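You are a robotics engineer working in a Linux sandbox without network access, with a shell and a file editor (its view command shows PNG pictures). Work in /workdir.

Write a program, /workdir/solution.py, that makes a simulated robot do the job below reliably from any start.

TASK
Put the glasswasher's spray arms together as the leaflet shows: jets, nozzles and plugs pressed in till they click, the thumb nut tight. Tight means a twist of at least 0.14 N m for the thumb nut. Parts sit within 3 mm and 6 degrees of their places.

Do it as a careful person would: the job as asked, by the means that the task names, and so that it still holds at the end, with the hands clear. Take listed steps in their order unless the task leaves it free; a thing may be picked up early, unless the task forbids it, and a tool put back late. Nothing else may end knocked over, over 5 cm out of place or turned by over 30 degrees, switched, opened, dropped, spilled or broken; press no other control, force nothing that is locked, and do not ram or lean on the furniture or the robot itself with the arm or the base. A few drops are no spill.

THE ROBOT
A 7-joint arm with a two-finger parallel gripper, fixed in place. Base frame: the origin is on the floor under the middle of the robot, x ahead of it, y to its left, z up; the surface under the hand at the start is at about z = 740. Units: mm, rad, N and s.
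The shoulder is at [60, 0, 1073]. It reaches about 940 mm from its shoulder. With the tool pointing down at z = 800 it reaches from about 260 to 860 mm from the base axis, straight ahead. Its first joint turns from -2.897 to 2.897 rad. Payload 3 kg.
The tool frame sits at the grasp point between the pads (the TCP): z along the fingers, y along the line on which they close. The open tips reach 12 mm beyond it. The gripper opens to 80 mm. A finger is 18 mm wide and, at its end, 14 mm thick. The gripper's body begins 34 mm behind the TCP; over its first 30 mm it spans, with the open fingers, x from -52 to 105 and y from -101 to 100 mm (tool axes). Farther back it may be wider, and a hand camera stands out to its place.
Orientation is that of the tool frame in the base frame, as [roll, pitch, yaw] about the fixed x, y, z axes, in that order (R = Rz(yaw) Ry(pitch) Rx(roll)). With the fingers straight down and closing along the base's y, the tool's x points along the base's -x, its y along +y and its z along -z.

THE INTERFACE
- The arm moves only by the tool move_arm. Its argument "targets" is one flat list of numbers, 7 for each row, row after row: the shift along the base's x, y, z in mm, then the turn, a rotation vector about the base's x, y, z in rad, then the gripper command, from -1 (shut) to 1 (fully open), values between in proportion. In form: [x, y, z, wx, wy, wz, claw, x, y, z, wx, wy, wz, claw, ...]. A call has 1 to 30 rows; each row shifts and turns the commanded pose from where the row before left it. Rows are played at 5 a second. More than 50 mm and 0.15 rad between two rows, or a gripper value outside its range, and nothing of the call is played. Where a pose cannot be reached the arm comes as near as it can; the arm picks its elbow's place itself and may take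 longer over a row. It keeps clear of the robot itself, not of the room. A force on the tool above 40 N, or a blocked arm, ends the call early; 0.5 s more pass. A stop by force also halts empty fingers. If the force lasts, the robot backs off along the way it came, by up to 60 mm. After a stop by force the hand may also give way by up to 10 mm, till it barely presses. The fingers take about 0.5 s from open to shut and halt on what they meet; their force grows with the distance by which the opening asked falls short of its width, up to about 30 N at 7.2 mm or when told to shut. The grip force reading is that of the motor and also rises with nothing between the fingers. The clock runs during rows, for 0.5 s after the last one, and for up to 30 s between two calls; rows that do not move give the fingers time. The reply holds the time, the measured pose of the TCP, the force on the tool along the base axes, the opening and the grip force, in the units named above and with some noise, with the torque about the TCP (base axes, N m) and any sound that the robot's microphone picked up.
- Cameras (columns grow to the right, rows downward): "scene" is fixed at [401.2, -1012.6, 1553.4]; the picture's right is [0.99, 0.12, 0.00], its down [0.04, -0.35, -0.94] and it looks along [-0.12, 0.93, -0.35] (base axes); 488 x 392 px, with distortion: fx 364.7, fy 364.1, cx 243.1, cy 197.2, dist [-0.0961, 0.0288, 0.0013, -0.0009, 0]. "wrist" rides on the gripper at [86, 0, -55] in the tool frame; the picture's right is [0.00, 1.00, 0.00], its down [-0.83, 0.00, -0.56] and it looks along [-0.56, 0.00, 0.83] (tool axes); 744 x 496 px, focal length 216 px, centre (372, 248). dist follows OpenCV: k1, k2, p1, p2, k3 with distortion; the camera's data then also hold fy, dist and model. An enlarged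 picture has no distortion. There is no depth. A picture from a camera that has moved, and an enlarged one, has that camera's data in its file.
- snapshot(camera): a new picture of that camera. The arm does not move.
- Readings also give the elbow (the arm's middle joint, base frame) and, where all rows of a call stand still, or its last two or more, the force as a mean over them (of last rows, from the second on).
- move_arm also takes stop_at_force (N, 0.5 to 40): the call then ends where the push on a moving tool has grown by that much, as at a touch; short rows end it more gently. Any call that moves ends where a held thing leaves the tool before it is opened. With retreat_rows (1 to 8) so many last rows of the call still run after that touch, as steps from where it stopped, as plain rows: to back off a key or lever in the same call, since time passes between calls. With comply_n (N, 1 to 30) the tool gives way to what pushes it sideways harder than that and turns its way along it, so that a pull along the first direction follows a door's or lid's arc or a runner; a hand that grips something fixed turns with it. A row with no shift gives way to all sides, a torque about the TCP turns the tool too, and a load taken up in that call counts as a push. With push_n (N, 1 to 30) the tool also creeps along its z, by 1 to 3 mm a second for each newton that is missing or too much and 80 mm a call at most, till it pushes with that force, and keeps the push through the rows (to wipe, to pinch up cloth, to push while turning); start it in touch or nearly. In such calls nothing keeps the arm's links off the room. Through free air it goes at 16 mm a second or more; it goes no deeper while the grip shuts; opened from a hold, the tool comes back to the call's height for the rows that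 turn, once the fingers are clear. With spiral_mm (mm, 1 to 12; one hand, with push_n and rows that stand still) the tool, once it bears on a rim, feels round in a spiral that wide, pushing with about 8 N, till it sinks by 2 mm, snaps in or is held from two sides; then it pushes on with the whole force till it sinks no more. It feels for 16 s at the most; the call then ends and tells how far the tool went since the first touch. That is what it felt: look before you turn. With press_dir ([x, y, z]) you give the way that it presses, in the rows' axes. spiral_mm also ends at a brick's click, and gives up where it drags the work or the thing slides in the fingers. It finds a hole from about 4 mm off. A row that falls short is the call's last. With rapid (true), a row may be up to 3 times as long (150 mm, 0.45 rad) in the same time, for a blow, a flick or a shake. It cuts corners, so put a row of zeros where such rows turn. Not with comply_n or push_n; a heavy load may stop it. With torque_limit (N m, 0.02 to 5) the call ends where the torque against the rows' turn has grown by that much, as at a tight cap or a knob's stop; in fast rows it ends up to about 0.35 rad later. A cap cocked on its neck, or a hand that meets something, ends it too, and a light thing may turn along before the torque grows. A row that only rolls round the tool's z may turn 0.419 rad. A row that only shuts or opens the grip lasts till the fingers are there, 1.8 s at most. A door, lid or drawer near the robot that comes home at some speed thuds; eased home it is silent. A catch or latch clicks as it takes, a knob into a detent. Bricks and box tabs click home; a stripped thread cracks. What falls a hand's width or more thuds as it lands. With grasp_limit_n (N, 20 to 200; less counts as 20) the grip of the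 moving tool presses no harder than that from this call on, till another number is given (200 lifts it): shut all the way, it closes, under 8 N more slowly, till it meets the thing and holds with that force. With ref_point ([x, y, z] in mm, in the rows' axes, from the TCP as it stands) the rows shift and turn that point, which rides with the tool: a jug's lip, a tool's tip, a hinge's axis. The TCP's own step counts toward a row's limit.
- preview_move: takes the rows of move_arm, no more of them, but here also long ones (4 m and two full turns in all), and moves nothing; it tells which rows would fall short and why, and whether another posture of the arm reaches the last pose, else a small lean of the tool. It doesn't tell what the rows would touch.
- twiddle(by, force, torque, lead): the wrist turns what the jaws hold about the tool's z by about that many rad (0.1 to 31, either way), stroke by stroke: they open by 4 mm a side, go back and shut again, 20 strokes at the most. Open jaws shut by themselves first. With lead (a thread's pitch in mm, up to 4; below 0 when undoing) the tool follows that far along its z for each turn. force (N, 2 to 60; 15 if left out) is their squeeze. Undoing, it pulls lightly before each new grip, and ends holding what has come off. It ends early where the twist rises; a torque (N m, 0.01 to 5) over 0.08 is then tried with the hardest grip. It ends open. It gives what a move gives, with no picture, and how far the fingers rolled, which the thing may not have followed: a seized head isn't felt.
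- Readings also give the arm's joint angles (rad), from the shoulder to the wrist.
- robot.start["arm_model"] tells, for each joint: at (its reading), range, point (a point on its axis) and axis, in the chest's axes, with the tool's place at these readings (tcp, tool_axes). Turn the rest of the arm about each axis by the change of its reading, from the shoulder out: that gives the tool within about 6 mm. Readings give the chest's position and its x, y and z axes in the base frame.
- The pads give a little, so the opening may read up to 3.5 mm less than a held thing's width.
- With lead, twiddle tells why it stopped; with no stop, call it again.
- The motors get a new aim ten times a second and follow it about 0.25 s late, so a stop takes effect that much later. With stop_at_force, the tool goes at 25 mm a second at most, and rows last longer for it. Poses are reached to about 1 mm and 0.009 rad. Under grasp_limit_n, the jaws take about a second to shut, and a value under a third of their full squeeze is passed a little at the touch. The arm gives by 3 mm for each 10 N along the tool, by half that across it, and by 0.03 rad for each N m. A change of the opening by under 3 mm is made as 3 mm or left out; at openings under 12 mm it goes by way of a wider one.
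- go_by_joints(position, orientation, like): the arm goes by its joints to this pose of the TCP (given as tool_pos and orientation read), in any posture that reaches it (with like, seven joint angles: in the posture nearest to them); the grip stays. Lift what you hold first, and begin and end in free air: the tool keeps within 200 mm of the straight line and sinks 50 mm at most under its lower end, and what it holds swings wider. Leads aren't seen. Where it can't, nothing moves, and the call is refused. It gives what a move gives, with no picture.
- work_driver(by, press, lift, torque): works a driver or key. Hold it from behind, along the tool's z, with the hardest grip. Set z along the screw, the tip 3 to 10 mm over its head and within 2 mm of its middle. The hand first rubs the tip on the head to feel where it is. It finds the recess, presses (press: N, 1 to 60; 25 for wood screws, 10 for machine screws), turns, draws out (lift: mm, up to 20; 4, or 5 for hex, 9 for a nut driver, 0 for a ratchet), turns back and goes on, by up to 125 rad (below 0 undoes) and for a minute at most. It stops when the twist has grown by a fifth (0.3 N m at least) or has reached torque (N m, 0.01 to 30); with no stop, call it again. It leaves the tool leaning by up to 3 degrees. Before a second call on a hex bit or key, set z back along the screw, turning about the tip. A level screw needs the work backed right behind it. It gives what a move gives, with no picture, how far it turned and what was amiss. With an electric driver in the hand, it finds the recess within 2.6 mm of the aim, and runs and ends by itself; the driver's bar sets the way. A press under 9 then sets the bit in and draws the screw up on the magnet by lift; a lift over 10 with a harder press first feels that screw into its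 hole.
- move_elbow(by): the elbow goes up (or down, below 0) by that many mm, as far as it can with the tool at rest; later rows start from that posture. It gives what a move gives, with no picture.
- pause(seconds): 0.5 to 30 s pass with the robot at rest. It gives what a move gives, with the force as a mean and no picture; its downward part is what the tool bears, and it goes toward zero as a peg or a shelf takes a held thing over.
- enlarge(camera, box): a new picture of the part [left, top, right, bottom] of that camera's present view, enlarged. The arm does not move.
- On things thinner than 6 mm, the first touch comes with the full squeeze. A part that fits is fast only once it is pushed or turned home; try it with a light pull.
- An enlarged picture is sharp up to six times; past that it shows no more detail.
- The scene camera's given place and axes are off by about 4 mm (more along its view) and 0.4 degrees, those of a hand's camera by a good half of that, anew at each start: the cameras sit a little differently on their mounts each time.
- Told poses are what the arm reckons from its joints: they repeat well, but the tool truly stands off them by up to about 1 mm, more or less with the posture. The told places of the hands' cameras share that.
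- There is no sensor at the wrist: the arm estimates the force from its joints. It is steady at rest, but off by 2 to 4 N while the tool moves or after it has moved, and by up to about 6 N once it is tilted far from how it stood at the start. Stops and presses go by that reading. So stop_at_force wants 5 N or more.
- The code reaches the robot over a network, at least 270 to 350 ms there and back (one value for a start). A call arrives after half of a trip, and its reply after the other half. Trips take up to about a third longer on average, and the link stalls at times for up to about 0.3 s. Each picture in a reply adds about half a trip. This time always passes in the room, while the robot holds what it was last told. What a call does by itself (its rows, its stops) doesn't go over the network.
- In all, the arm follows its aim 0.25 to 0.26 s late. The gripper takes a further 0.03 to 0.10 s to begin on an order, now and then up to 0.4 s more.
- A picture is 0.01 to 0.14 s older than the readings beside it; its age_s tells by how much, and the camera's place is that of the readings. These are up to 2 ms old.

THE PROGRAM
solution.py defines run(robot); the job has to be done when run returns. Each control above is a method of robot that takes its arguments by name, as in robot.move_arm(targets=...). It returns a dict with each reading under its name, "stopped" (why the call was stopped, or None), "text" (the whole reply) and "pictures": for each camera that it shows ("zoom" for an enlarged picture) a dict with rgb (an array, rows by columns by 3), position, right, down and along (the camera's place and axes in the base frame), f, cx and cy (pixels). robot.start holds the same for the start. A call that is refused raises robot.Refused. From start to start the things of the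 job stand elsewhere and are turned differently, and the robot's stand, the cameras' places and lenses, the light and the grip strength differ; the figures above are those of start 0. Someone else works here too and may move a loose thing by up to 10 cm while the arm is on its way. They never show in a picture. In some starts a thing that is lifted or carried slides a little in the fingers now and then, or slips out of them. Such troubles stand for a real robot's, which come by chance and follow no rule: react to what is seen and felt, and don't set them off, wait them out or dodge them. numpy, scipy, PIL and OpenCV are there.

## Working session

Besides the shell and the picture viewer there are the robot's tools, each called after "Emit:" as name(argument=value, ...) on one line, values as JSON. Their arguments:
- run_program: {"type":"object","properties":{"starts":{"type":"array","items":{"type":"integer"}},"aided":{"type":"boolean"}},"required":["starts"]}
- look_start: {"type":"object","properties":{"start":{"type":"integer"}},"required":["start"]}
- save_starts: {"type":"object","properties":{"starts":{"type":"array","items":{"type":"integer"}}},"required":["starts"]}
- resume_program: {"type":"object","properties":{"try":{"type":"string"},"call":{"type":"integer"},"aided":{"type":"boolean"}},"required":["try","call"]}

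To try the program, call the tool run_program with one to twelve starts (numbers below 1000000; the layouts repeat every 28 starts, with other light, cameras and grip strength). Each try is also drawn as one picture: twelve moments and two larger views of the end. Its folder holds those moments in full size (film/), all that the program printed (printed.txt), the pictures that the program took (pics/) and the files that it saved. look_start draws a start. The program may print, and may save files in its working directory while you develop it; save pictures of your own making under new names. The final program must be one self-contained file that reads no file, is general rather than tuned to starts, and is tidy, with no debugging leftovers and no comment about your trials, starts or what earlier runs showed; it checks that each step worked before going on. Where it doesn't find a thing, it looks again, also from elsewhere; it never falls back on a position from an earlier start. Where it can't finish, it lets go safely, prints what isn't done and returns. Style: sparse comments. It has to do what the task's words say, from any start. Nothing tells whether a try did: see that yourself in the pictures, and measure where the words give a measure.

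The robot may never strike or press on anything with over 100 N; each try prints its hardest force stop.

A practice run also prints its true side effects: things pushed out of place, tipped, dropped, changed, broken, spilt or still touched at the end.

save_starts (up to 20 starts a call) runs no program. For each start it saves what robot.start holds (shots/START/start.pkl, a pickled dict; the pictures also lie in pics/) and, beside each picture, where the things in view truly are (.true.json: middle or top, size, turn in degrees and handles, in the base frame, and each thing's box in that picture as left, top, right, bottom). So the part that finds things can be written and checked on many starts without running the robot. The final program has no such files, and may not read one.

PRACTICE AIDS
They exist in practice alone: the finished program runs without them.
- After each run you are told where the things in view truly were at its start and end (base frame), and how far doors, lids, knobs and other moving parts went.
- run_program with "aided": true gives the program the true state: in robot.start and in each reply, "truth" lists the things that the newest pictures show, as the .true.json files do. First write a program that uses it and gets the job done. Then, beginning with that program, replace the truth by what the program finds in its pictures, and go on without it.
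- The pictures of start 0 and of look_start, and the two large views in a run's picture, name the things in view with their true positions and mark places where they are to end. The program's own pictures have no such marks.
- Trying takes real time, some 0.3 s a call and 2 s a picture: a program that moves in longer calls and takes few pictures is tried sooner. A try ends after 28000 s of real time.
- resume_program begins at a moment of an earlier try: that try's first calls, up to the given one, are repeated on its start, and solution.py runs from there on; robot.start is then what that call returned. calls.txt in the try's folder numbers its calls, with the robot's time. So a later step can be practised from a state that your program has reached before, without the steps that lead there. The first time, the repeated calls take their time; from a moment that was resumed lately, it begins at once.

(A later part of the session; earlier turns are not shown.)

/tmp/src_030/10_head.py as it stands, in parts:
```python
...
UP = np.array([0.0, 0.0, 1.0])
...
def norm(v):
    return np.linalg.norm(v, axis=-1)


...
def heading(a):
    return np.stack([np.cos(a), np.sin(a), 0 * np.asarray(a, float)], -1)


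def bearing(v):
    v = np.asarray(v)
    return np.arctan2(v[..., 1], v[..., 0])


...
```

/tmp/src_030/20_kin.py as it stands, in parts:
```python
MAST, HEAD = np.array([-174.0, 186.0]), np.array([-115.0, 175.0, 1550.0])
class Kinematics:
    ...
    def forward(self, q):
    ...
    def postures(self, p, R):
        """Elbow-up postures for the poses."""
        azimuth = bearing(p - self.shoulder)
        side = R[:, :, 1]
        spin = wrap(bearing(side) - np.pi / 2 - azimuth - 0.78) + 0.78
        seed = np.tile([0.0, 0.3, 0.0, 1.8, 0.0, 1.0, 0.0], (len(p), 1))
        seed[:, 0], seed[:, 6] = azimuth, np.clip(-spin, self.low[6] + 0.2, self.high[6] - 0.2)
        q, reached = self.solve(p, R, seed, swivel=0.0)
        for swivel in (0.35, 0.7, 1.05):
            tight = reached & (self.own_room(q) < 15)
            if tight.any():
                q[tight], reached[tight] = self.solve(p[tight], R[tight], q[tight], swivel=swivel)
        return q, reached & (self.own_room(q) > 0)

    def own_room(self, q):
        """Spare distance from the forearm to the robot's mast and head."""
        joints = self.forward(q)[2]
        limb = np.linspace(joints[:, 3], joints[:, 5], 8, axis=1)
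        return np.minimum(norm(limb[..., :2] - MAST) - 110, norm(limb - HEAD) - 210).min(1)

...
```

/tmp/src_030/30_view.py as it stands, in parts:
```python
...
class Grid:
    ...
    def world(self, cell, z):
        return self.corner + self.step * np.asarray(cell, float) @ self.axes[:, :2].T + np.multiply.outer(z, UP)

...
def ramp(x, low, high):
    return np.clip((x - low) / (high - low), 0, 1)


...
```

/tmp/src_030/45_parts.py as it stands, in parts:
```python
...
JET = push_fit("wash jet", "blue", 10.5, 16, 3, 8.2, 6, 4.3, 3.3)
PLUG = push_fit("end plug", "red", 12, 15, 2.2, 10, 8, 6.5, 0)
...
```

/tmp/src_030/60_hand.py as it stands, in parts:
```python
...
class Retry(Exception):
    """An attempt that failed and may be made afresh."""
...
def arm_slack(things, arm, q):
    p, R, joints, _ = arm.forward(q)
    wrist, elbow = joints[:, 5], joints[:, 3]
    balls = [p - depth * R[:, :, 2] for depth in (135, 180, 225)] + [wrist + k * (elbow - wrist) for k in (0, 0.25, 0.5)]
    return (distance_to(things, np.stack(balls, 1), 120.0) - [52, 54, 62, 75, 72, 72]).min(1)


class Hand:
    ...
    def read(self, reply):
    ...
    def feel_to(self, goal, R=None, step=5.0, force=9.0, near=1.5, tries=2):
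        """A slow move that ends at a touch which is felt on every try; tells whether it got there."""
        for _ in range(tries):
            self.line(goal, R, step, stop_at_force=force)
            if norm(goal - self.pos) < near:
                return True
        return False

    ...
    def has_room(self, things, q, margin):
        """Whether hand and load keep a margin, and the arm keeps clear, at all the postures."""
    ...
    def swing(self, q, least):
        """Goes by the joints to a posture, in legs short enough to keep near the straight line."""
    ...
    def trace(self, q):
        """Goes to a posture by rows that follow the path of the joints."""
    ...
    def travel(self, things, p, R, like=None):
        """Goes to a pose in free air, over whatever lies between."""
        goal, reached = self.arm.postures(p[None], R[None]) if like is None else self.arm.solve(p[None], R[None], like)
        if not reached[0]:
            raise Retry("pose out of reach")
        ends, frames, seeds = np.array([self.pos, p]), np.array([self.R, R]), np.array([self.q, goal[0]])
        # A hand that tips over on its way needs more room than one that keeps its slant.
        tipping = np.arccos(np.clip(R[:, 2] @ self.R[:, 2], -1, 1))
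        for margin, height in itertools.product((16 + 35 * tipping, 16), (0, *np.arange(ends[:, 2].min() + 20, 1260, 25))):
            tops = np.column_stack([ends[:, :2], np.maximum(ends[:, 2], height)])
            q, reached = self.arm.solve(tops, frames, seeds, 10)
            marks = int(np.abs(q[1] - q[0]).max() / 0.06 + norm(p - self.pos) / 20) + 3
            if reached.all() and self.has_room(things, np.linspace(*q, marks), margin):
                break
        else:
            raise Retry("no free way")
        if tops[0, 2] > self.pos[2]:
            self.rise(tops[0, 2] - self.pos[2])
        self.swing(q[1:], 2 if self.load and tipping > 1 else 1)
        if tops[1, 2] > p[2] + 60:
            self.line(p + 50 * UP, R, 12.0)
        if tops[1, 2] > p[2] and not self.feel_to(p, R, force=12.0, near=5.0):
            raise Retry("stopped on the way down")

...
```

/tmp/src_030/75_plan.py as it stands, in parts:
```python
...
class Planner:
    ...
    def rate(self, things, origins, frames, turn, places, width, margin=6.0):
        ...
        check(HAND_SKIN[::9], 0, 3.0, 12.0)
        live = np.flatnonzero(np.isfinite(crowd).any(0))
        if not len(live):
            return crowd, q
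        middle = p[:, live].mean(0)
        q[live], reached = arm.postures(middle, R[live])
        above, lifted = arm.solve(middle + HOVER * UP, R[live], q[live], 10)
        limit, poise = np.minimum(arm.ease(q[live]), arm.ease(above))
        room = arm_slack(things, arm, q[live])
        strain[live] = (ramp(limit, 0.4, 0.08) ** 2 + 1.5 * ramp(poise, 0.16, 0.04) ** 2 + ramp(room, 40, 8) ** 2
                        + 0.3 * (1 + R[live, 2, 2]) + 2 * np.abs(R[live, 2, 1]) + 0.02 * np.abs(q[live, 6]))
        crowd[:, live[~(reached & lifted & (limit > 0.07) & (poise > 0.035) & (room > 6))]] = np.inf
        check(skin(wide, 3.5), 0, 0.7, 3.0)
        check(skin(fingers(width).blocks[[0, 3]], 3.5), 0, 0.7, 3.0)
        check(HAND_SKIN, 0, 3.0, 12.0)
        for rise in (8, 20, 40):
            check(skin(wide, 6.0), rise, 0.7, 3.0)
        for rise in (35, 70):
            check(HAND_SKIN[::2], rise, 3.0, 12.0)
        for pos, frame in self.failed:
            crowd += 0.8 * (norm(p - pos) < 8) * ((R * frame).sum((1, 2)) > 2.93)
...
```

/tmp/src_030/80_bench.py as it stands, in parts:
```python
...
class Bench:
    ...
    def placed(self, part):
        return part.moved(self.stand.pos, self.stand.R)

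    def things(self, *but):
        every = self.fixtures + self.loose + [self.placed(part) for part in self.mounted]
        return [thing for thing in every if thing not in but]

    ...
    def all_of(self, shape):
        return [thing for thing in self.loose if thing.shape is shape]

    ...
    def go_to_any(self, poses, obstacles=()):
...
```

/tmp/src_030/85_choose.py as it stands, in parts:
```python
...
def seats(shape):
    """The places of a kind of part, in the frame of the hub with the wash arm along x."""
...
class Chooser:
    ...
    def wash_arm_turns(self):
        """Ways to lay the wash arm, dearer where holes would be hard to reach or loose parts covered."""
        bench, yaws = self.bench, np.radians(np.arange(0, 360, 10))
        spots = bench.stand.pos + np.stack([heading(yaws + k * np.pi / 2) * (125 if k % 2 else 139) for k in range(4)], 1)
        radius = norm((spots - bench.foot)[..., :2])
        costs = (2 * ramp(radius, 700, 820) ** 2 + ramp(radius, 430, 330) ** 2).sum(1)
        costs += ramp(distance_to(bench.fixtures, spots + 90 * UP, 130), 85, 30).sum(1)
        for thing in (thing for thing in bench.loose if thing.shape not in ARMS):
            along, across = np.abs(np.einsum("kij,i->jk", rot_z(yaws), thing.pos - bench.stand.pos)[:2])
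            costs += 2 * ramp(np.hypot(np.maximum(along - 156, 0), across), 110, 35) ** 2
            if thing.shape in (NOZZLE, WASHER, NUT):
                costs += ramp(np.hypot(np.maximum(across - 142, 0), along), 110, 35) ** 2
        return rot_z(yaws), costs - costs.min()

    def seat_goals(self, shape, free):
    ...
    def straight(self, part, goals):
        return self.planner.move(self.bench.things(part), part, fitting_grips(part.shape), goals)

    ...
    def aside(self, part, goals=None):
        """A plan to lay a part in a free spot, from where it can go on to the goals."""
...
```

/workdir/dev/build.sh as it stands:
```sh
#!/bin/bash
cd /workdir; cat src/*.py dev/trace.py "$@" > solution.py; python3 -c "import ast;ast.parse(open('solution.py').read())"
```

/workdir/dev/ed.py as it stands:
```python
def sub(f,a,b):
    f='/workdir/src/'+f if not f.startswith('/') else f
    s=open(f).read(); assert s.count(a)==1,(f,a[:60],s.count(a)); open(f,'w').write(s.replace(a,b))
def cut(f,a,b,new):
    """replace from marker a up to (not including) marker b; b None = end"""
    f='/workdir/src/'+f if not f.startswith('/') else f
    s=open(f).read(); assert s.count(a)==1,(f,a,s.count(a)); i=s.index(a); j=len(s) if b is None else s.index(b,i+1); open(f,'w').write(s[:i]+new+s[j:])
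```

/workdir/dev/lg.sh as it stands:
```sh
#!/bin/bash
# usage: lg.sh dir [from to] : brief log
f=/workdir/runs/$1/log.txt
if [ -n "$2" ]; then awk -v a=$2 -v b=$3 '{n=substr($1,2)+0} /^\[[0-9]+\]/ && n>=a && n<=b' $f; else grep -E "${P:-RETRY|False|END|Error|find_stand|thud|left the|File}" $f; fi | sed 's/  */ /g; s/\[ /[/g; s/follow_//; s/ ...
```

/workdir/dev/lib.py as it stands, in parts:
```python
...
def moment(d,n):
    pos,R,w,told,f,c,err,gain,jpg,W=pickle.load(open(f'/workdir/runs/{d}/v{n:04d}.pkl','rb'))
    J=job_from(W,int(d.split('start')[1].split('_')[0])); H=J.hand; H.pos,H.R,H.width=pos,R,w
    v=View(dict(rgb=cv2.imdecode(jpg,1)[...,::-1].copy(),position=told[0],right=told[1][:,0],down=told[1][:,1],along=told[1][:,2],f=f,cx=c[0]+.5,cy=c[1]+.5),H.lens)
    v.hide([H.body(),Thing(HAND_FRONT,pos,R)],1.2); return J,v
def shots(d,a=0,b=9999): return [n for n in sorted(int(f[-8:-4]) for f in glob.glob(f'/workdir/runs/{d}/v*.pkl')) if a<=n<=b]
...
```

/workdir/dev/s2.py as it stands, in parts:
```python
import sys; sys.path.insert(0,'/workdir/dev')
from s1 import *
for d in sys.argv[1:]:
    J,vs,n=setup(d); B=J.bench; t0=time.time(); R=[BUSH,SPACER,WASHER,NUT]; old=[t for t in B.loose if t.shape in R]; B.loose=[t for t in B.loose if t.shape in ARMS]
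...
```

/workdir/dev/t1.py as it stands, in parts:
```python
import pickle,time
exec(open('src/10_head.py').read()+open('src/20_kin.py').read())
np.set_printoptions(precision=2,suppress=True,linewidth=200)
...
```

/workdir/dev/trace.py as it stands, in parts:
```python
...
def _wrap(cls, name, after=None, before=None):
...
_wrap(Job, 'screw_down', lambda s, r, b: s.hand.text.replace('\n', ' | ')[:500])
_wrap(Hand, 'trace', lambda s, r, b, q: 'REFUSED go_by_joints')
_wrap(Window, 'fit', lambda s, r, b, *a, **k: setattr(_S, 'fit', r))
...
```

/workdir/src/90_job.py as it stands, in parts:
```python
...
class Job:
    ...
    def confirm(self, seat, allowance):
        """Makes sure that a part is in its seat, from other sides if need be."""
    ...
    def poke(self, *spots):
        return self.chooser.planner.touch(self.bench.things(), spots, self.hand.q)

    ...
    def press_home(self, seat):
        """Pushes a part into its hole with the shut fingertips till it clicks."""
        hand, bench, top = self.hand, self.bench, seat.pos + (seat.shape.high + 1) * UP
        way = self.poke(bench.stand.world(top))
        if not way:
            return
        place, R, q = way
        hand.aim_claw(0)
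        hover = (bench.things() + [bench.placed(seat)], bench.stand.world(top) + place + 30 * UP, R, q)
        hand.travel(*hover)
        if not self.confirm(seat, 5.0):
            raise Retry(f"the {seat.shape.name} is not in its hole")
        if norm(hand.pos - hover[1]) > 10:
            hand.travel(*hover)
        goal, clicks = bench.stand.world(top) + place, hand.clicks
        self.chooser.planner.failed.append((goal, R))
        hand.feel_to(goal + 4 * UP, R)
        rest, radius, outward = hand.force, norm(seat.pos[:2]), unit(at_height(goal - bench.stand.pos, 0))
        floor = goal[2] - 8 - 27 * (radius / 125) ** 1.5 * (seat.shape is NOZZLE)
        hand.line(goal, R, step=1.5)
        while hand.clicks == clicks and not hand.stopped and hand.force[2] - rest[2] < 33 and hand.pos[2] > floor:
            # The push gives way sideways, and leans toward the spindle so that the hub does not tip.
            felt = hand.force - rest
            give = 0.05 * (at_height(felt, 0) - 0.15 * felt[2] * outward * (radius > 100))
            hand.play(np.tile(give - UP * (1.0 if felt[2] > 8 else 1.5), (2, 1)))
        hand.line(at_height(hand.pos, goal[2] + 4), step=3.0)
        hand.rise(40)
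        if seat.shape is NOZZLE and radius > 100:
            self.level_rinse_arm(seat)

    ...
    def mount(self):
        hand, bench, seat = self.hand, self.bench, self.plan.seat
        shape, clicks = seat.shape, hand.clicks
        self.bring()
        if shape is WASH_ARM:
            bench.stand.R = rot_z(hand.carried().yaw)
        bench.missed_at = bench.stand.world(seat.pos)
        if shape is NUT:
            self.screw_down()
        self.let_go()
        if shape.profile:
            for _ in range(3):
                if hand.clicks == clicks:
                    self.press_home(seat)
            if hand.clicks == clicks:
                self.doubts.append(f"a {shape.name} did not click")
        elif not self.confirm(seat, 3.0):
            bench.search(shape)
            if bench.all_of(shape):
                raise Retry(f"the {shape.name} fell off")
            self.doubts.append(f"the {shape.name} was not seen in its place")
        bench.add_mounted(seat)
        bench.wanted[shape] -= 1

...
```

```bash
cd /workdir; sed -n '114,124p' runs/030_start77/calls.txt | cut -c1-330; W=200 dev/lg.sh 030_start77 105 135;  W=200 dev/lg.sh 030_start77 335 385
```

```text
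114 257.8 s move_arm
115 259.3 s move_arm
116 261.2 s move_arm
117 263.8 s go_by_joints
118 271.1 s move_arm
119 276.6 s move_arm
120 278.1 s go_by_joints
121 280.8 s move_arm
122 281.1 s enlarge
123 282.7 s move_arm
124 285.2 s move_arm
[109] loose: True d[-3.64 1.41 0.2 ] a0.0 s0.92 
[111] loose: True d[-0.02 -0.01 0.06] a0.0 s0.88 
[115] take: w19.4 
[119] trace: REFUSED go_by_joints 
[119] RETRY in set_down: stopped on the way | [-125.6 400.8 886.4] w19.4 None
[122] load: d[-0.89 1.37 -1.23] r0.1 s0.98 
[130] trace: REFUSED go_by_joints 
[133] trace: REFUSED go_by_joints 
[336] loose: True d[-0.43 0.77 -0.07] a0.3 s0.92 
[338] loose: True d[0.04 -0.28 -0.28] a0.7 s0.90 
[342] take: w22.3 
[346] trace: REFUSED go_by_joints 
[346] RETRY in bring: stopped on the way | [-0.6 435.1 1004.3] w22.3 None
[348] load: d[-2.29 1.47 0.55] r-0.7 s0.91 
[348] stand: True d[0.79 0.44 0.12] r[0.03 0. 0.86] s0.81 
[351] load: d[-0.47 1.35 -0.67] r-0.7 s0.90 
[351] stand: True d[0.01 0.14 0.22] r[0.08 0. -0.03] s0.79 
[353] lower_in: True (0, 0) height -1.0 F[-4.9 3. 0.4] 
[359] trace: REFUSED go_by_joints 
[359] RETRY in press_home: stopped on the way | [37.9 394.8 932.6] w0.0 None
[364] trace: REFUSED go_by_joints 
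[369] scan: [21.01 406.41 807.07] 170 new: [plug [16.2 406.4 819.8] t177 s0.93] gone: [] 
[369] next_plan: clock 779.0 plug [16.2 406.4 819.8] t177 s0.93 cost 1.44 w24 tilts 81/-8 held [0. 0. 9.] lift 0.8 seat None at [-131. 397. 751.] (14s)
[371] trace: REFUSED go_by_joints 
[371] RETRY in take: stopped on the way | [16.6 405.4 885.4] w0.0 None
[371] next_plan: clock 807.7 plug [16.2 406.4 819.8] t177 s0.93 cost 1.50 w24 tilts 72/-15 held [0. 0. 8.] lift 0.8 seat None at [-131. 397. 751.] (14s)
[373] trace: REFUSED go_by_joints 
[373] RETRY in take: stopped on the way | [15.8 398.7 873.4] w0.0 None
[375] next_plan: clock 839.1 plug [16.2 406.4 819.8] t177 s0.93 cost 1.73 w24 tilts -50/38 held [1. 0. 7.] lift 0.8 seat None at [-131. 397. 751.] (14s)
[382] RETRY in take: the part lies otherwise | [18.5 402.3 889.8] w30.0 None
[382] next_plan: clock 867.0 plug [15. 406.6 808.5] t7 s0.93 cost 0.50 w24 tilts -6/0 held [0. 0. 16.] lift 1.0 seat [139. 0.] at [22. 684. 808.] 
```

View /workdir/runs/030_start77/film.png

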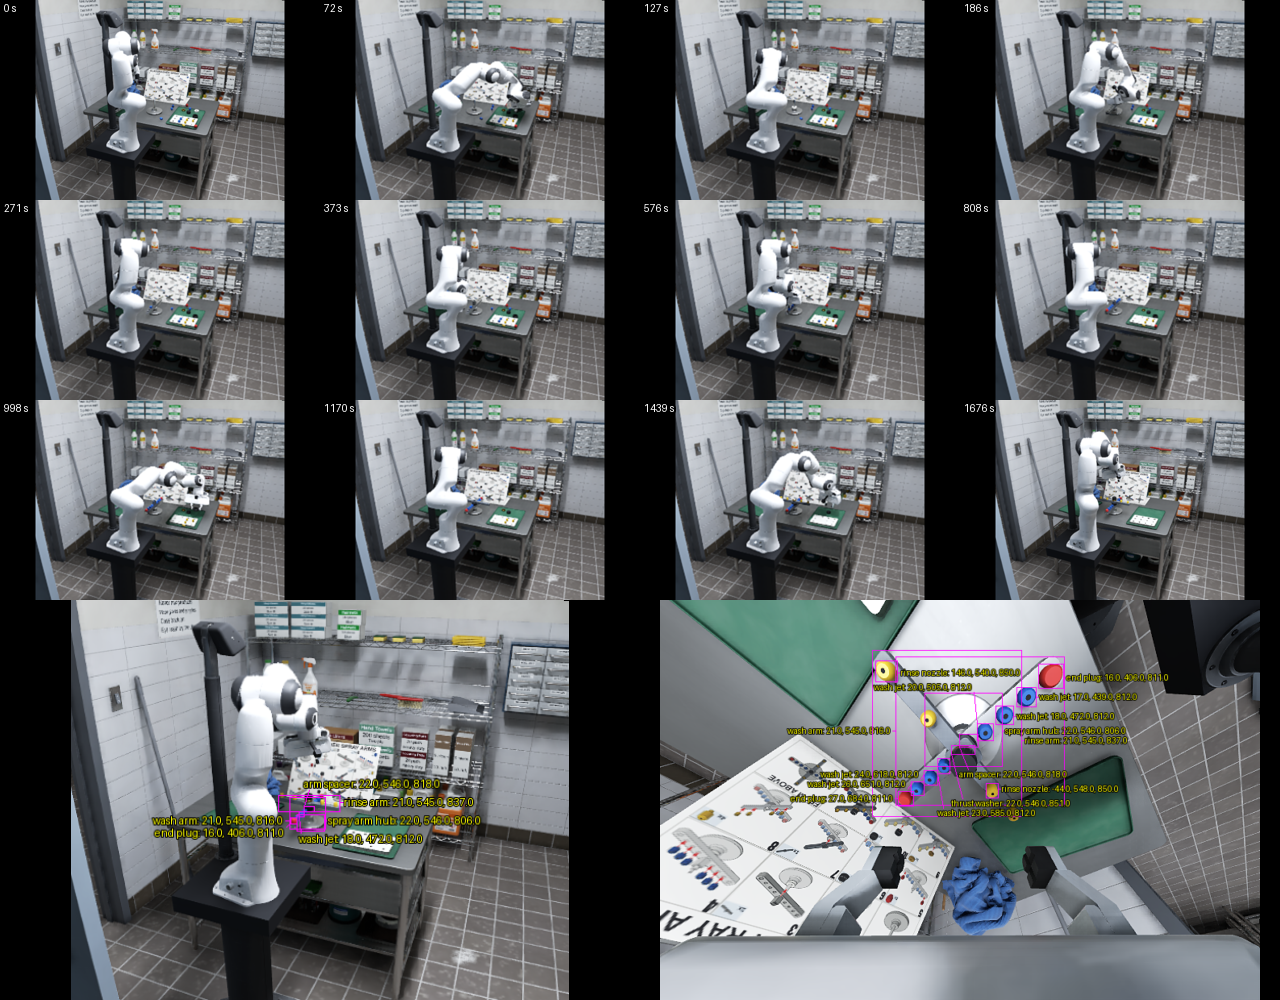

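```bash
cd /workdir; python3 - <<'E'
exec(open('/workdir/dev/ed.py').read())
sub('/workdir/dev/trace.py',"_wrap(Hand, 'trace', lambda s, r, b, q: 'REFUSED go_by_joints')","""import sys
_wrap(Hand, 'trace', lambda s, r, b, q: f'REFUSED {b[0][:260]} | from {b[1].round(2).tolist()} to {q.round(2).tolist()} room {s.arm.own_room(np.linspace(b[1], q, 5)).round()} got {s.q.round(2).tolist()} off {norm(s.arm.forward(q)[0][0] - s.pos):.0f} | {s.text[-200:] if norm(s.arm.forward(q)[0][0] - s.pos) > 8 else ""}'.replace('\\n', ' '), lambda s, q: (str(sys.exc_info()[1]), s.q))""")
E
dev/build.sh; for r in 027_start58 028_start26 028_start11 028_start22; do echo $r; P="REFUSED|stopped on" W=120 dev/lg.sh $r; done
```

```text
027_start58
[138] RETRY in bring: stopped on the way | [49.5 724. 867.1] w0.0 the held thing left the tool; the commanded pose is no
[715] trace: REFUSED go_by_joints 
[807] trace: REFUSED go_by_joints 
[899] trace: REFUSED go_by_joints 
[991] trace: REFUSED go_by_joints 
[1083] trace: REFUSED go_by_joints 
[1175] trace: REFUSED go_by_joints 
028_start26
[501] trace: REFUSED go_by_joints 
[599] trace: REFUSED go_by_joints 
[707] trace: REFUSED go_by_joints 
[815] trace: REFUSED go_by_joints 
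[921] trace: REFUSED go_by_joints 
028_start11
[176] trace: REFUSED go_by_joints 
[294] trace: REFUSED go_by_joints 
[348] trace: REFUSED go_by_joints 
028_start22
[570] trace: REFUSED go_by_joints 
[687] trace: REFUSED go_by_joints 
[802] trace: REFUSED go_by_joints 
```

Emit:
run_program(starts=[77,81,58,26])

```text
start 77: the program ran to its end; ended at 1543 s after 718 calls; force stops 0; side effects: none; picture: runs/032_start77/film.png
truly, at the start (base frame, mm): spray arm hub middle [22.0, 545.0, 806.0], turned 173.0 degrees; wash arm middle [-245.0, 524.0, 772.0], turned 80.0 degrees; rinse arm middle [-299.0, 534.0, 753.0], turned -100.0 degrees; bearing bush middle [366.0, 674.0, 750.0], turned -171.0 degrees; arm spacer middle [380.0, 563.0, 754.0], turned -85.0 degrees; thrust washer middle [254.0, 651.0, 749.0], turned -1.0 degrees; wash jet middle [154.0, 631.0, 752.0], turned 71.0 degrees; wash jet middle [286.0, 414.0, 761.0], turned -1.0 degrees; wash jet middle [143.0, 695.0, 752.0], turned 22.0 degrees; wash jet middle [286.0, 459.0, 761.0], turned -1.0 degrees; wash jet middle [305.0, 679.0, 756.0], turned -54.0 degrees; wash jet middle [128.0, 431.0, 750.0], turned 63.0 degrees; end plug middle [424.0, 393.0, 756.0], turned 59.0 degrees; end plug middle [258.0, 755.0, 752.0], turned 165.0 degrees; rinse nozzle middle [336.0, 413.0, 762.0], turned -1.0 degrees; rinse nozzle middle [330.0, 383.0, 752.0], turned 69.0 degrees
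truly, at the end (base frame, mm): spray arm hub middle [22.0, 546.0, 806.0], turned 173.0 degrees; wash arm middle [22.0, 546.0, 816.0], turned 87.0 degrees; rinse arm middle [22.0, 546.0, 837.0], turned -3.0 degrees; bearing bush middle [22.0, 546.0, 782.0], turned -15.0 degrees; arm spacer middle [22.0, 546.0, 818.0], turned -57.0 degrees; thrust washer middle [22.0, 546.0, 851.0], turned 26.0 degrees; wash jet middle [25.0, 619.0, 812.0], turned 51.0 degrees; wash jet middle [16.0, 440.0, 812.0], turned 37.0 degrees; wash jet middle [24.0, 586.0, 812.0], turned 59.0 degrees; wash jet middle [20.0, 506.0, 812.0], turned 170.0 degrees; wash jet middle [27.0, 652.0, 812.0], turned 165.0 degrees; wash jet middle [18.0, 473.0, 812.0], turned 174.0 degrees; end plug middle [29.0, 685.0, 811.0], turned 126.0 degrees; end plug middle [15.0, 407.0, 811.0], turned -12.0 degrees; rinse nozzle middle [147.0, 539.0, 850.0], turned 5.0 degrees; rinse nozzle middle [-43.0, 549.0, 850.0], turned -108.0 degrees
The spray arms are assembled.

start 81: the program ran to its end; ended at 1533 s after 710 calls; force stops 0; side effects: none; picture: runs/032_start81/film.png
truly, at the start (base frame, mm): spray arm hub middle [17.0, 650.0, 806.0], turned -54.0 degrees; bearing bush middle [211.0, 641.0, 750.0], turned 0.0 degrees; arm spacer middle [364.0, 659.0, 754.0], turned 172.0 degrees; thrust washer middle [172.0, 721.0, 749.0], turned -99.0 degrees; wash jet middle [267.0, 657.0, 756.0], turned 167.0 degrees; wash jet middle [247.0, 477.0, 761.0], turned 0.0 degrees; wash jet middle [430.0, 586.0, 752.0], turned -27.0 degrees; wash jet middle [271.0, 444.0, 759.0], turned 143.0 degrees; wash jet middle [364.0, 712.0, 756.0], turned -45.0 degrees; wash jet middle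 [386.0, 761.0, 756.0], turned 166.0 degrees; end plug middle [430.0, 676.0, 752.0], turned 112.0 degrees; end plug middle [223.0, 709.0, 756.0], turned -146.0 degrees; rinse nozzle middle [327.0, 448.0, 752.0], turned 89.0 degrees; rinse nozzle middle [367.0, 446.0, 752.0], turned -84.0 degrees; rinse nozzle middle [297.0, 522.0, 762.0], turned 0.0 degrees; rinse nozzle middle [382.0, 517.0, 752.0], turned 177.0 degrees
truly, at the end (base frame, mm): spray arm hub middle [17.0, 650.0, 806.0], turned -54.0 degrees; wash arm middle [16.0, 650.0, 816.0], turned 157.0 degrees; rinse arm middle [16.0, 650.0, 837.0], turned 67.0 degrees; bearing bush middle [17.0, 650.0, 782.0], turned -73.0 degrees; arm spacer middle [16.0, 650.0, 818.0], turned 17.0 degrees; thrust washer middle [17.0, 650.0, 851.0], turned 167.0 degrees; wash jet middle [53.0, 634.0, 812.0], turned 103.0 degrees; wash jet middle [114.0, 608.0, 812.0], turned 49.0 degrees; wash jet middle [-81.0, 692.0, 812.0], turned 35.0 degrees; wash jet middle [83.0, 621.0, 812.0], turned 142.0 degrees; wash jet middle [-51.0, 679.0, 812.0], turned 5.0 degrees; wash jet middle [-21.0, 666.0, 812.0], turned 93.0 degrees; end plug middle [-111.0, 705.0, 811.0], turned 173.0 degrees; end plug middle [144.0, 595.0, 811.0], turned -99.0 degrees; rinse nozzle middle [-34.0, 535.0, 850.0], turned -48.0 degrees; rinse nozzle middle [42.0, 710.0, 850.0], turned 0.0 degrees
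The spray arms are assembled.

start 58: the program ran to its end; ended at 1433 s after 674 calls; force stops 0; side effects: none; picture: runs/032_start58/film.png
truly, at the start (base frame, mm): spray arm hub middle [-3.0, 690.0, 806.0], turned 30.0 degrees; wash arm middle [-266.0, 591.0, 772.0], turned 99.0 degrees; rinse arm middle [-375.0, 557.0, 753.0], turned -85.0 degrees; bearing bush middle [185.0, 662.0, 750.0], turned -119.0 degrees; arm spacer middle [321.0, 637.0, 754.0], turned -140.0 degrees; thrust washer middle [159.0, 733.0, 749.0], turned -10.0 degrees; wash jet middle [175.0, 574.0, 761.0], turned 157.0 degrees; wash jet middle [215.0, 479.0, 761.0], turned -6.0 degrees; wash jet middle [382.0, 665.0, 763.0], turned -118.0 degrees; wash jet middle [356.0, 510.0, 756.0], turned 72.0 degrees; wash jet middle [137.0, 602.0, 756.0], turned 25.0 degrees; wash jet middle [255.0, 763.0, 756.0], turned 2.0 degrees; end plug middle [120.0, 424.0, 752.0], turned 170.0 degrees; end plug middle [323.0, 559.0, 761.0], turned -6.0 degrees; rinse nozzle middle [209.0, 444.0, 754.0], turned 26.0 degrees; rinse nozzle middle [247.0, 444.0, 752.0], turned 103.0 degrees
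truly, at the end (base frame, mm): spray arm hub middle [-3.0, 690.0, 806.0], turned 30.0 degrees; wash arm middle [-2.0, 690.0, 816.0], turned 46.0 degrees; rinse arm middle [-2.0, 690.0, 837.0], turned -43.0 degrees; bearing bush middle [-2.0, 690.0, 782.0], turned -107.0 degrees; arm spacer middle [-2.0, 690.0, 818.0], turned 97.0 degrees; thrust washer middle [-2.0, 690.0, 851.0], turned -71.0 degrees; wash jet middle [71.0, 767.0, 812.0], turned 156.0 degrees; wash jet middle [-75.0, 613.0, 812.0], turned 8.0 degrees; wash jet middle [25.0, 719.0, 812.0], turned -72.0 degrees; wash jet middle [-52.0, 637.0, 812.0], turned 173.0 degrees; wash jet middle [-30.0, 661.0, 812.0], turned 97.0 degrees; wash jet middle [48.0, 743.0, 812.0], turned 23.0 degrees; end plug middle [-98.0, 589.0, 811.0], turned -92.0 degrees; end plug middle [93.0, 790.0, 811.0], turned 18.0 degrees; rinse nozzle middle [-49.0, 735.0, 850.0], turned -126.0 degrees; rinse nozzle middle [89.0, 604.0, 850.0], turned 155.0 degrees
The spray arms are assembled.

start 26: the program ran to its end; ended at 1751 s after 805 calls; force stops 0; side effects: none; picture: runs/032_start26/film.png
truly, at the start (base frame, mm): spray arm hub middle [32.0, 580.0, 806.0], turned -57.0 degrees; wash arm middle [-216.0, 602.0, 772.0], turned 92.0 degrees; rinse arm middle [-319.0, 573.0, 753.0], turned -99.0 degrees; bearing bush middle [322.0, 720.0, 750.0], turned -48.0 degrees; arm spacer middle [469.0, 675.0, 754.0], turned 78.0 degrees; thrust washer middle [534.0, 690.0, 745.0], turned 165.0 degrees; wash jet middle [219.0, 748.0, 752.0], turned -134.0 degrees; wash jet middle [365.0, 460.0, 761.0], turned 0.0 degrees; wash jet middle [447.0, 590.0, 756.0], turned -78.0 degrees; wash jet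 middle [365.0, 505.0, 761.0], turned 0.0 degrees; wash jet middle [215.0, 567.0, 752.0], turned -14.0 degrees; wash jet middle [246.0, 634.0, 752.0], turned -4.0 degrees; end plug middle [420.0, 801.0, 752.0], turned -62.0 degrees; end plug middle [391.0, 630.0, 756.0], turned -42.0 degrees; rinse nozzle middle [415.0, 460.0, 762.0], turned 0.0 degrees; rinse nozzle middle [500.0, 523.0, 757.0], turned 78.0 degrees
truly, at the end (base frame, mm): spray arm hub middle [32.0, 580.0, 806.0], turned -57.0 degrees; wash arm middle [32.0, 579.0, 816.0], turned -37.0 degrees; rinse arm middle [32.0, 579.0, 837.0], turned -127.0 degrees; bearing bush middle [32.0, 580.0, 782.0], turned 96.0 degrees; arm spacer middle [32.0, 579.0, 818.0], turned 11.0 degrees; thrust washer middle [33.0, 580.0, 851.0], turned 29.0 degrees; wash jet middle [64.0, 555.0, 812.0], turned 50.0 degrees; wash jet middle [117.0, 515.0, 812.0], turned 46.0 degrees; wash jet middle [-26.0, 623.0, 812.0], turned -56.0 degrees; wash jet middle [-53.0, 643.0, 812.0], turned 49.0 degrees; wash jet middle [0.0, 603.0, 812.0], turned -63.0 degrees; wash jet middle [90.0, 535.0, 812.0], turned 115.0 degrees; end plug middle [143.0, 495.0, 811.0], turned -80.0 degrees; end plug middle [-79.0, 663.0, 811.0], turned 4.0 degrees; rinse nozzle middle [108.0, 679.0, 850.0], turned 33.0 degrees; rinse nozzle middle [-7.0, 528.0, 850.0], turned 80.0 degrees
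The spray arms are assembled.
```

```bash
cd /workdir; for s in 77 81 58 26; do echo == $s; P="REFUSED|RETRY|False" W=620 dev/lg.sh 032_start$s; done
```

```text
== 77
[119] trace: REFUSED it found no way there; nothing moved | from [1.01, 0.45, 0.8, 2.23, -0.44, 0.77, -1.1] to [0.7, 0.33, 1.5, 2.64, -1.64, 1.01, -0.69] room [104. 94. 75. 33. -10.] got [0.7, 0.46, 1.46, 2.59, -1.54, 1.08, -0.73] off 14 | 82, -0.731] elbow: [119.9, 157.9, 1352.9] joints allow a turn about the tools z of: [2.269, -2.793] chest position: [0.2, -0.0, 1073.1] chest axes: [[1.0, 0.0, 0.0], [0.0, 1.0, 0.0], [0.0, 0.0, 1.0]] 
[119] RETRY in set_down: stopped on the way | [-123.1 400.5 883.2] w19.4 None
[130] trace: REFUSED it found no way there; nothing moved | from [0.92, 0.43, 1.26, 2.61, -1.74, 1.08, -0.62] to [1.47, 0.19, 0.63, 2.74, -0.87, 0.52, -0.31] room [-4. -9. -10. -7. -3.] got [0.93, 0.46, 1.25, 2.62, -1.7, 1.07, -0.6] off 105 | 073, -0.597] elbow: [95.1, 176.9, 1344.9] joints allow a turn about the tools z of: [0.524, -2.967] chest position: [0.2, -0.0, 1073.1] chest axes: [[1.0, 0.0, 0.0], [0.0, 1.0, 0.0], [0.0, 0.0, 1.0]] 
[133] trace: REFUSED it found no way there; nothing moved | from [0.93, 0.46, 1.25, 2.62, -1.7, 1.07, -0.6] to [1.47, 0.26, 0.62, 2.72, -0.85, 0.49, -0.3] room [-5. -9. -9. -7. -2.] got [0.93, 0.46, 1.25, 2.62, -1.7, 1.07, -0.6] off 115 | 073, -0.597] elbow: [95.1, 176.9, 1344.9] joints allow a turn about the tools z of: [0.524, -2.967] chest position: [0.2, -0.0, 1073.1] chest axes: [[1.0, 0.0, 0.0], [0.0, 1.0, 0.0], [0.0, 0.0, 1.0]] 
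[135] trace: REFUSED it found no way there; nothing moved | from [0.93, 0.46, 1.25, 2.62, -1.7, 1.07, -0.6] to [1.47, 0.22, 0.62, 2.67, -0.85, 0.65, -0.3] room [-5. -5. -3. 1. 4.] got [0.93, 0.46, 1.25, 2.62, -1.7, 1.07, -0.6] off 87 | 073, -0.597] elbow: [95.1, 176.9, 1344.9] joints allow a turn about the tools z of: [0.524, -2.967] chest position: [0.2, -0.0, 1073.1] chest axes: [[1.0, 0.0, 0.0], [0.0, 1.0, 0.0], [0.0, 0.0, 1.0]] 
[137] trace: REFUSED it found no way there; nothing moved | from [0.93, 0.46, 1.25, 2.62, -1.7, 1.07, -0.6] to [1.31, 0.3, 0.77, 2.64, -0.96, 0.61, -0.22] room [-5. -2. 3. 10. 15.] got [0.93, 0.46, 1.25, 2.62, -1.7, 1.07, -0.6] off 79 | 073, -0.597] elbow: [95.1, 176.9, 1344.9] joints allow a turn about the tools z of: [0.524, -2.967] chest position: [0.2, -0.0, 1073.1] chest axes: [[1.0, 0.0, 0.0], [0.0, 1.0, 0.0], [0.0, 0.0, 1.0]] 
[141] trace: REFUSED it found no way there; nothing moved | from [0.93, 0.46, 1.25, 2.62, -1.7, 1.07, -0.6] to [1.13, 0.04, 0.97, 2.58, -0.62, 0.6, 2.01] room [-5. 2. 5. 7. 3.] got [1.21, 0.25, 0.97, 2.62, -1.58, 0.87, -0.52] off 49 | 869, -0.515] elbow: [41.0, 140.1, 1367.0] joints allow a turn about the tools z of: [2.443, -3.142] chest position: [0.2, -0.0, 1073.1] chest axes: [[1.0, 0.0, 0.0], [0.0, 1.0, 0.0], [0.0, 0.0, 1.0]] 
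[188] loose: False d[0. 0. 0.] a0.0 s0.95 
[197] RETRY in take: the part is not where it was | [318.9 698.4 952.8] w27.0 None
[365] trace: REFUSED it found no way there; nothing moved | from [1.38, 0.04, 0.37, 2.25, -0.96, 0.98, 0.92] to [0.85, -0.51, 1.26, 2.92, -2.07, 0.86, -0.08] room [35. 31. 20. -3. -1.] got [1.44, -0.24, 0.6, 2.82, -1.94, 1.07, 0.01] off 46 | ots body; short by 4.0 mm and 0.052 rad) joints allow a turn about the tools z of: [2.094, -3.665] chest position: [0.2, -0.0, 1073.1] chest axes: [[1.0, 0.0, 0.0], [0.0, 1.0, 0.0], [0.0, 0.0, 1.0]] 
[365] RETRY in bring: stopped on the way | [4.7 432.8 997.9] w22.3 None
[467] lower_in: False (0, 0) height 13.1 F[-5.7 1.6 -1.2] 
== 81
[75] loose: False d[0. 0. 0.] a0.0 s0.97 
[84] RETRY in take: the part is not where it was | [313. 562.4 908.5] w26.7 None
== 58
== 26
[492] trace: REFUSED it found no way there; nothing moved | from [0.77, 0.99, -0.0, 1.14, 0.36, 1.42, -2.5] to [0.9, 1.15, 0.02, 0.96, 0.82, 1.29, 1.09] room [335. 342. 339. 335. 329.] got [1.0, 1.16, -0.18, 0.96, 0.99, 1.35, 1.04] off 3 | 
[744] loose: False d[0. 0. 0.] a0.0 s0.79 
[753] RETRY in take: the part is not where it was | [468.9 593.8 916. ] w40.0 None
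```

```bash
cd /workdir; sed -n 60,193p src/85_choose.py; grep -n "def ramp" -A3 src/*.py
```

```text
        """The roomiest places on the trays and between them, as points on the ground."""
        bench = self.bench
        corners = np.vstack([tray.world([[x, y, 0] for x in (-95, 95) for y in (-140, 140)]) for tray in bench.trays])
        outline = cv2.convexHull(corners[:, :2].astype(np.float32))
        grid = Grid(corners.mean(0), 520, 20.0)
        points = grid.world(np.argwhere(np.ones(grid.shape)), TABLE_Z)
        points = points[[cv2.pointPolygonTest(outline, tuple(point[:2]), False) > 0 for point in points]]
        points[distance_to(bench.trays, points + 2 * UP, 1.0) < 0, 2] = TRAY_Z
        rims = np.min([np.abs((np.abs(tray.local(points)[:, :2]) - [125, 170]).max(1)) for tray in bench.trays], 0)
        others = [thing for thing in bench.things(part, TABLE) if thing.shape is not TRAY]
        room = np.min([distance_to(others, points + rise * UP, 150.0) for rise in (8, 55, 95)], 0)
        scores = np.minimum(np.minimum(room, 45 + rims), 110) - 0.15 * np.abs(norm((points - bench.foot)[:, :2]) - 560)
        scores -= 0.1 * norm(points - part.pos) + 0.5 * np.maximum(210 - norm(points - bench.stand.pos), 0)
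        scores[(rims < 35) | (room < 35)] = -np.inf
        spots = []
        while len(spots) < 3 and np.isfinite(scores.max()):
            spots.append(points[scores.argmax()])
            scores[norm(points - spots[-1]) < 90] = -np.inf
        return spots

    def straight(self, part, goals):
        return self.planner.move(self.bench.things(part), part, fitting_grips(part.shape), goals)

    def lay_arm(self, part, rolls):
        """A plan to lay a spray arm in the open, upright or on a side; its top should then face the robot."""
        bench, shape, things, tray = self.bench, part.shape, self.bench.things(part), self.bench.trays[1]
        frames = [rot_z(tray.yaw + k * np.pi / 6) @ rot([roll, 0, 0]) for k in range(12) for roll in rolls]
        others, probes = [thing for thing in things if thing.shape not in (TRAY, TABLE.shape)], skin(shape.blocks, 6.0)
        laid = []
        for spot, frame in itertools.product([*tray.world([[-50, 0, 0], [50, 0, 0]]), *self.free_spots(part)], frames):
            for floor in (TABLE_Z, TRAY_Z, TRAY_Z + 7):
                target = Thing(shape, resting(shape, at_height(spot, floor), [frame])[0], frame)
                room = distance_to(others, target.world(probes) + 10 * UP, 60.0).min()
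                if room > 10 and distance_to(bench.trays, target.world(probes) + 2 * UP, 3.0).min() > 1.5:
                    averted = 1 + target.axis @ unit(at_height(spot - bench.foot, 0))
                    laid.append((target.pos, frame, 1.5 * (floor > TRAY_Z) + ramp(room, 60, 10) + averted))
                    break
        goals = laid and goal_set(*map(np.array, zip(*laid)), (*GROUND_LIFTS, (8.0, 0.8)))
        return goals and self.planner.move(things, part, rolling_grips(shape) + fitting_grips(shape), goals)

    def aside(self, part, goals=None):
        """A plan to lay a part in a free spot, from where it can go on to the goals."""
        if part.shape in ARMS:
            return self.lay_arm(part, (0,)) or has_fallen(part) and self.lay_arm(part, (np.pi / 2, -np.pi / 2))
        shape, things, move = part.shape, self.bench.things(part), self.planner.move
        on_its_back = shape is NUT and part.axis[2] < -0.5
        leans = np.radians([90, 97, 104, 110, 82] if shape.profile or on_its_back else [0])
        onward_grips = [side_grip(shape, tilt, tilt_cost(tilt) - 0.9 * bool(shape.profile))
                        for tilt in np.radians([76, 68, -45] if shape.profile else [0, 39])]
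        best = None
        for spot in self.free_spots(part):
            yaws, costs = np.radians(np.arange(0, 360, 30)), np.zeros(12)
            if goals and not on_its_back:
                frames = rot_z(yaws if shape.profile else np.zeros(1)) @ rot([0, leans[0], 0])
                onward = [move(things, Thing(shape, origin, frame), onward_grips[:1 if shape is NUT else 3], goals)
                          for origin, frame in zip(resting(shape, spot, frames), frames)]
                costs += [0.5 * plan.cost if plan else np.inf for plan in onward]
            yaws, costs = yaws[np.isfinite(costs)], costs[np.isfinite(costs)]
            if not len(yaws):
                continue
            frames = [rot_z(yaw) @ rot([0, lean, 0]) @ half for yaw in yaws for lean in leans for half in HALF_TURNS]
            laid = goal_set(resting(shape, spot, frames), frames,
                            np.add.outer(costs, 2.5 * np.abs(leans - leans[0])).repeat(2), GROUND_LIFTS)
            turning = [side_grip(shape, tilt, 0.0) for tilt in np.radians(np.arange(-180, 180, 7.5))]
            best = move(things, part, turning, laid, best.cost if best else np.inf) or best
            if shape.profile and (not goals or abs(part.axis[2]) < 0.7):
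                frames = rot_z(yaws - bearing(part.axis)) @ own_frame(part)
                as_it_is = goal_set(resting(shape, spot, frames), frames, costs, GROUND_LIFTS)
                best = move(things, part, grabs(part, self.bench.rack.yaw), as_it_is, best.cost if best else np.inf) or best
            if not shape.profile and not best:
                # The fingertips may brush the tray's rim.
                sunk = [thing.moved(-2.5 * UP, np.eye(3)) if thing.shape is TRAY else thing for thing in things]
                best = move(sunk, part, [top_grip(shape)], laid)
            if best and costs.min() < 1.0:
                break
        return best

    def slide(self, part):
        """For a part that cannot be pinched: its top, a clear level shift toward more room, and a way to touch it."""
        bench, things = self.bench, self.bench.things(part)
        probes = part.world(skin(part.shape.blocks, 3.0))
        top = probes[probes[:, 2] > probes[:, 2].max() - 0.7].mean(0)
        shifts = heading(bench.rack.yaw + np.arange(24) * np.pi / 12)[:, None] * np.arange(0, 46, 5.0)[:, None]
        gaps = np.minimum.accumulate(distance_to(things, probes + 2.5 * UP + shifts[..., None, :], 3.0).min(-1), 1)
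        shifts = shifts[(gaps > min(gaps[0, 0], 0) - 1.0) & (norm(shifts) > 12)]
        others = [thing for thing in things if thing not in (TABLE, bench.rack, *bench.trays)]
        rims = np.min([np.abs((np.abs(tray.local(top + shifts)[:, :2]) - [125, 170])).max(1) for tray in bench.trays], 0)
        scores = sum(distance_to(others, top + shifts + rise * UP, 70.0) for rise in (0, 45)) + np.minimum(rims, 45)
        scores += 0.3 * norm(shifts) - np.maximum(norm((top + shifts - bench.foot)[:, :2]) - 780, 0)
        for shift in shifts[np.argsort(-scores)[:12]]:
            way = self.planner.touch(things, [top, top + shift / 2, top + shift], bench.hand.q)
            if way:
                return top, shift, way
        return None

    def good_moves(self, parts, goals):
        """Plans with the cost up to which each is taken at once; awkward parts go while there is room."""
        fallen = [part for part in parts if has_fallen(part)]
        for part in fallen:
            yield self.straight(part, goals), 3.2 + 3 * any(norm(part.pos - spot) < 30 for spot in self.laid_at)
        for part in fallen:
            yield self.aside(part, goals), 4.0
        for part in parts[len(fallen):]:
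            yield self.straight(part, goals), 3.5

    def last_resorts(self, parts, goals):
        bench, shape = self.bench, parts[0].shape
        for part in (part for part in parts if not has_fallen(part)):
            yield self.aside(part, goals)
        for part in parts:
            if shape.profile and not self.in_the_open(part):
                yield self.aside(part)
        holes = shape.profile and self.rack_goals(shape)
        for part in (part for part in parts if holes and has_fallen(part)):
            yield self.straight(part, holes) or self.aside(part, holes)
        for reach in (35, 70, 120):
            for blocker in nearby([thing for thing in bench.loose if thing.shape not in ARMS], parts[0].pos, reach):
                yield blocker not in parts and self.aside(blocker)

    def in_the_open(self, part):
        return any(norm(spot - part.pos) < 50 for spot in self.free_spots(part))

    def choose(self, shape, free):
        """The best next move toward getting one more part of this shape into a free seat."""
        bench, goals, best = self.bench, self.seat_goals(shape, free), None
        parts = sorted(bench.all_of(shape),
                       key=lambda part: (part.pos[2] < RACK_Z + 25, not has_fallen(part), -norm(part.pos - bench.foot)))
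        for plan, limit in self.good_moves(parts, goals):
            if plan and plan.cost < limit:
                return plan
            best = plan if plan and (not best or plan.cost < best.cost) else best
        return best or next(filter(None, self.last_resorts(parts, goals)), None)


src/30_view.py:100:def ramp(x, low, high):
src/30_view.py-101-    return np.clip((x - low) / (high - low), 0, 1)
src/30_view.py-102-
src/30_view.py-103-
```

```bash
cd /workdir; cat > /tmp/e2.py <<'E'
exec(open('/workdir/dev/ed.py').read())
sub('20_kin.py','(self.own_room(q) < 15)','(self.own_room(q) < 22)')
sub('75_plan.py','''        room = arm_slack(things, arm, q[live])
        strain[live] = (ramp(limit, 0.4, 0.08) ** 2 + 1.5 * ramp(poise, 0.16, 0.04) ** 2 + ramp(room, 40, 8) ** 2
                        + 0.3 * (1 + R[live, 2, 2]) + 2 * np.abs(R[live, 2, 1]) + 0.02 * np.abs(q[live, 6]))
        crowd[:, live[~(reached & lifted & (limit > 0.07) & (poise > 0.035) & (room > 6))]] = np.inf
''','''        room, spare = arm_slack(things, arm, q[live]), np.minimum(arm.own_room(q[live]), arm.own_room(above))
        strain[live] = (ramp(limit, 0.4, 0.08) ** 2 + 1.5 * ramp(poise, 0.16, 0.04) ** 2 + ramp(room, 40, 8) ** 2
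                        + 1.5 * ramp(spare, 25, 0) ** 2 + 0.3 * (1 + R[live, 2, 2]) + 2 * np.abs(R[live, 2, 1])
                        + 0.02 * np.abs(q[live, 6]))
        crowd[:, live[~(reached & lifted & (limit > 0.07) & (poise > 0.035) & (room > 6) & (spare > 0))]] = np.inf
''')
sub('60_hand.py','''            if reached.all() and self.has_room(things, np.linspace(*q, marks), margin):''','''            if reached.all() and self.arm.own_room(q)[1] > -1 and self.has_room(things, np.linspace(*q, marks), margin):''')
sub('60_hand.py','''        self.swing(q[1:], 2 if''','''        if self.arm.own_room(self.q)[0] < 2:
            self.feel_to(self.pos + 20 * heading(bearing(self.pos[:2] - MAST)))
        self.swing(q[1:], 2 if''')
sub('85_choose.py','''        scores[(rims < 35)''','''        scores -= 0.4 * np.maximum(330 - norm(points[:, :2] - MAST), 0)
        scores[(rims < 35)''')
sub('85_choose.py','''        costs = (2 * ramp(radius, 700, 820) ** 2 + ramp(radius, 430, 330) ** 2).sum(1)
''','''        costs = (2 * ramp(radius, 700, 820) ** 2 + ramp(radius, 430, 330) ** 2).sum(1)
        costs += (ramp(norm(spots[..., :2] - MAST), 340, 250) ** 2).sum(1)
''')
sub('90_job.py','''        hover = (bench.things() + [bench.placed(seat)], bench.stand.world(top) + place + 30 * UP, R, q)
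        hand.travel(*hover)
        if not self.confirm(seat, 5.0):
            raise Retry(f"the {seat.shape.name} is not in its hole")
        if norm(hand.pos - hover[1]) > 10:
            hand.travel(*hover)
        goal, clicks = bench.stand.world(top) + place, hand.clicks
        self.chooser.planner.failed.append((goal, R))
''','''        self.chooser.planner.failed.append((bench.stand.world(top) + place, R))
        hover = bench.stand.world(top) + place + 30 * UP
        if not bench.go_to_any([(hover, R, q)], [bench.placed(seat)]):
            return
        if not self.confirm(seat, 5.0):
            raise Retry(f"the {seat.shape.name} is not in its hole")
        if norm(hand.pos - hover) > 10 and not bench.go_to_any([(hover, R, q)], [bench.placed(seat)]):
            return
        goal, clicks = bench.stand.world(top) + place, hand.clicks
''')
sub('90_job.py','''            for _ in range(3):
                if hand.clicks == clicks:''','''            for _ in range(4):
                if hand.clicks == clicks:''')
E
python3 /tmp/e2.py; cat > /tmp/t6.py <<'E'
exec(open('/workdir/dev/lib.py').read())
d='032_start77'
for n,shape in ((108,JET),(345,PLUG)):
    n=shots(d,0,n)[-1]; J,v=moment(d,n); A=J.hand.arm; t=time.time()
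    free=[s for s in seats(shape) if all(norm(s.pos-m.pos)>1 for m in J.bench.mounted)]
    for part in J.bench.all_of(shape):
        p=J.chooser.aside(part,J.chooser.seat_goals(shape,free)) if shape is JET and part.pos[1]>690 else None
        if p: print(n,'aside',part.pos,p.cost,p.target.pos,A.own_room(p.put_q),time.time()-t)
    for s in seats(PLUG)+seats(JET)[4:]:
        for part in J.bench.all_of(s.shape)[:2]:
            p=J.chooser.straight(part,J.chooser.seat_goals(s.shape,[s]))
            print(n,s.pos,part.pos,p and (round(p.cost,2),A.own_room(p.put_q)))
        w=J.poke(J.bench.stand.world(s.pos+16*UP)); print('poke',w and (A.own_room(w[2]),w[2],w[1][2,2]))
J,v=moment(d,shots(d,0,60)[-1]); print(J.chooser.wash_arm_turns()[1])
E
OMP_NUM_THREADS=1 python3 /tmp/t6.py
```

```text
97 aside [144.61 694.25 755.26] 1.8456412802155915 [228.81 577.17 757.51] [81.16] 22.703425645828247
97 [-139.    0.   68.] [423.76 392.09 752.27] (np.float64(0.14), array([35.06]))
97 [-139.    0.   68.] [259.52 753.71 754.22] None
poke (array([34.86]), array([ 1.67,  0.11, -0.  ,  2.7 , -0.  ,  0.33, -0.01]), np.float64(-1.0))
97 [139.   0.  68.] [423.76 392.09 752.27] (np.float64(0.1), array([125.23]))
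97 [139.   0.  68.] [259.52 753.71 754.22] None
poke (array([123.86]), array([ 1.63,  0.71, -0.  ,  1.65, -0.  ,  0.77, -0.05]), np.float64(-1.0))
97 [-106.    0.   68.] [144.61 694.25 755.26] None
97 [-106.    0.   68.] [155.21 629.66 748.22] (np.float64(0.18), array([38.71]))
poke (array([36.25]), array([ 1.66,  0.18, -0.  ,  2.6 , -0.  ,  0.37, -0.02]), np.float64(-1.0))
97 [106.   0.  68.] [144.61 694.25 755.26] None
97 [106.   0.  68.] [155.21 629.66 748.22] (np.float64(0.18), array([120.2]))
poke (array([112.52]), array([ 1.63,  0.63, -0.  ,  1.81, -0.  ,  0.7 , -0.05]), np.float64(-1.0))
339 [-139.    0.   68.] [423.76 392.09 752.27] (np.float64(0.14), array([34.67]))
poke (array([34.47]), array([ 1.67,  0.11, -0.  ,  2.7 , -0.  ,  0.33, -0.  ]), np.float64(-1.0))
339 [139.   0.  68.] [423.76 392.09 752.27] (np.float64(0.1), array([126.73]))
poke (array([125.34]), array([ 1.62,  0.71, -0.  ,  1.65, -0.  ,  0.78, -0.05]), np.float64(-1.0))
poke None
poke None
[0.07 0.59 1.8  2.39 3.36 3.51 2.23 0.93 0.22 0.   0.1  0.69 1.8  1.92 2.02 1.53 0.6  0.07 0.07 0.59 1.8  2.39 3.36 3.51 2.23 0.93 0.22 0.   0.1  0.69 1.8  1.92 2.02 1.53 0.6  0.07]
```

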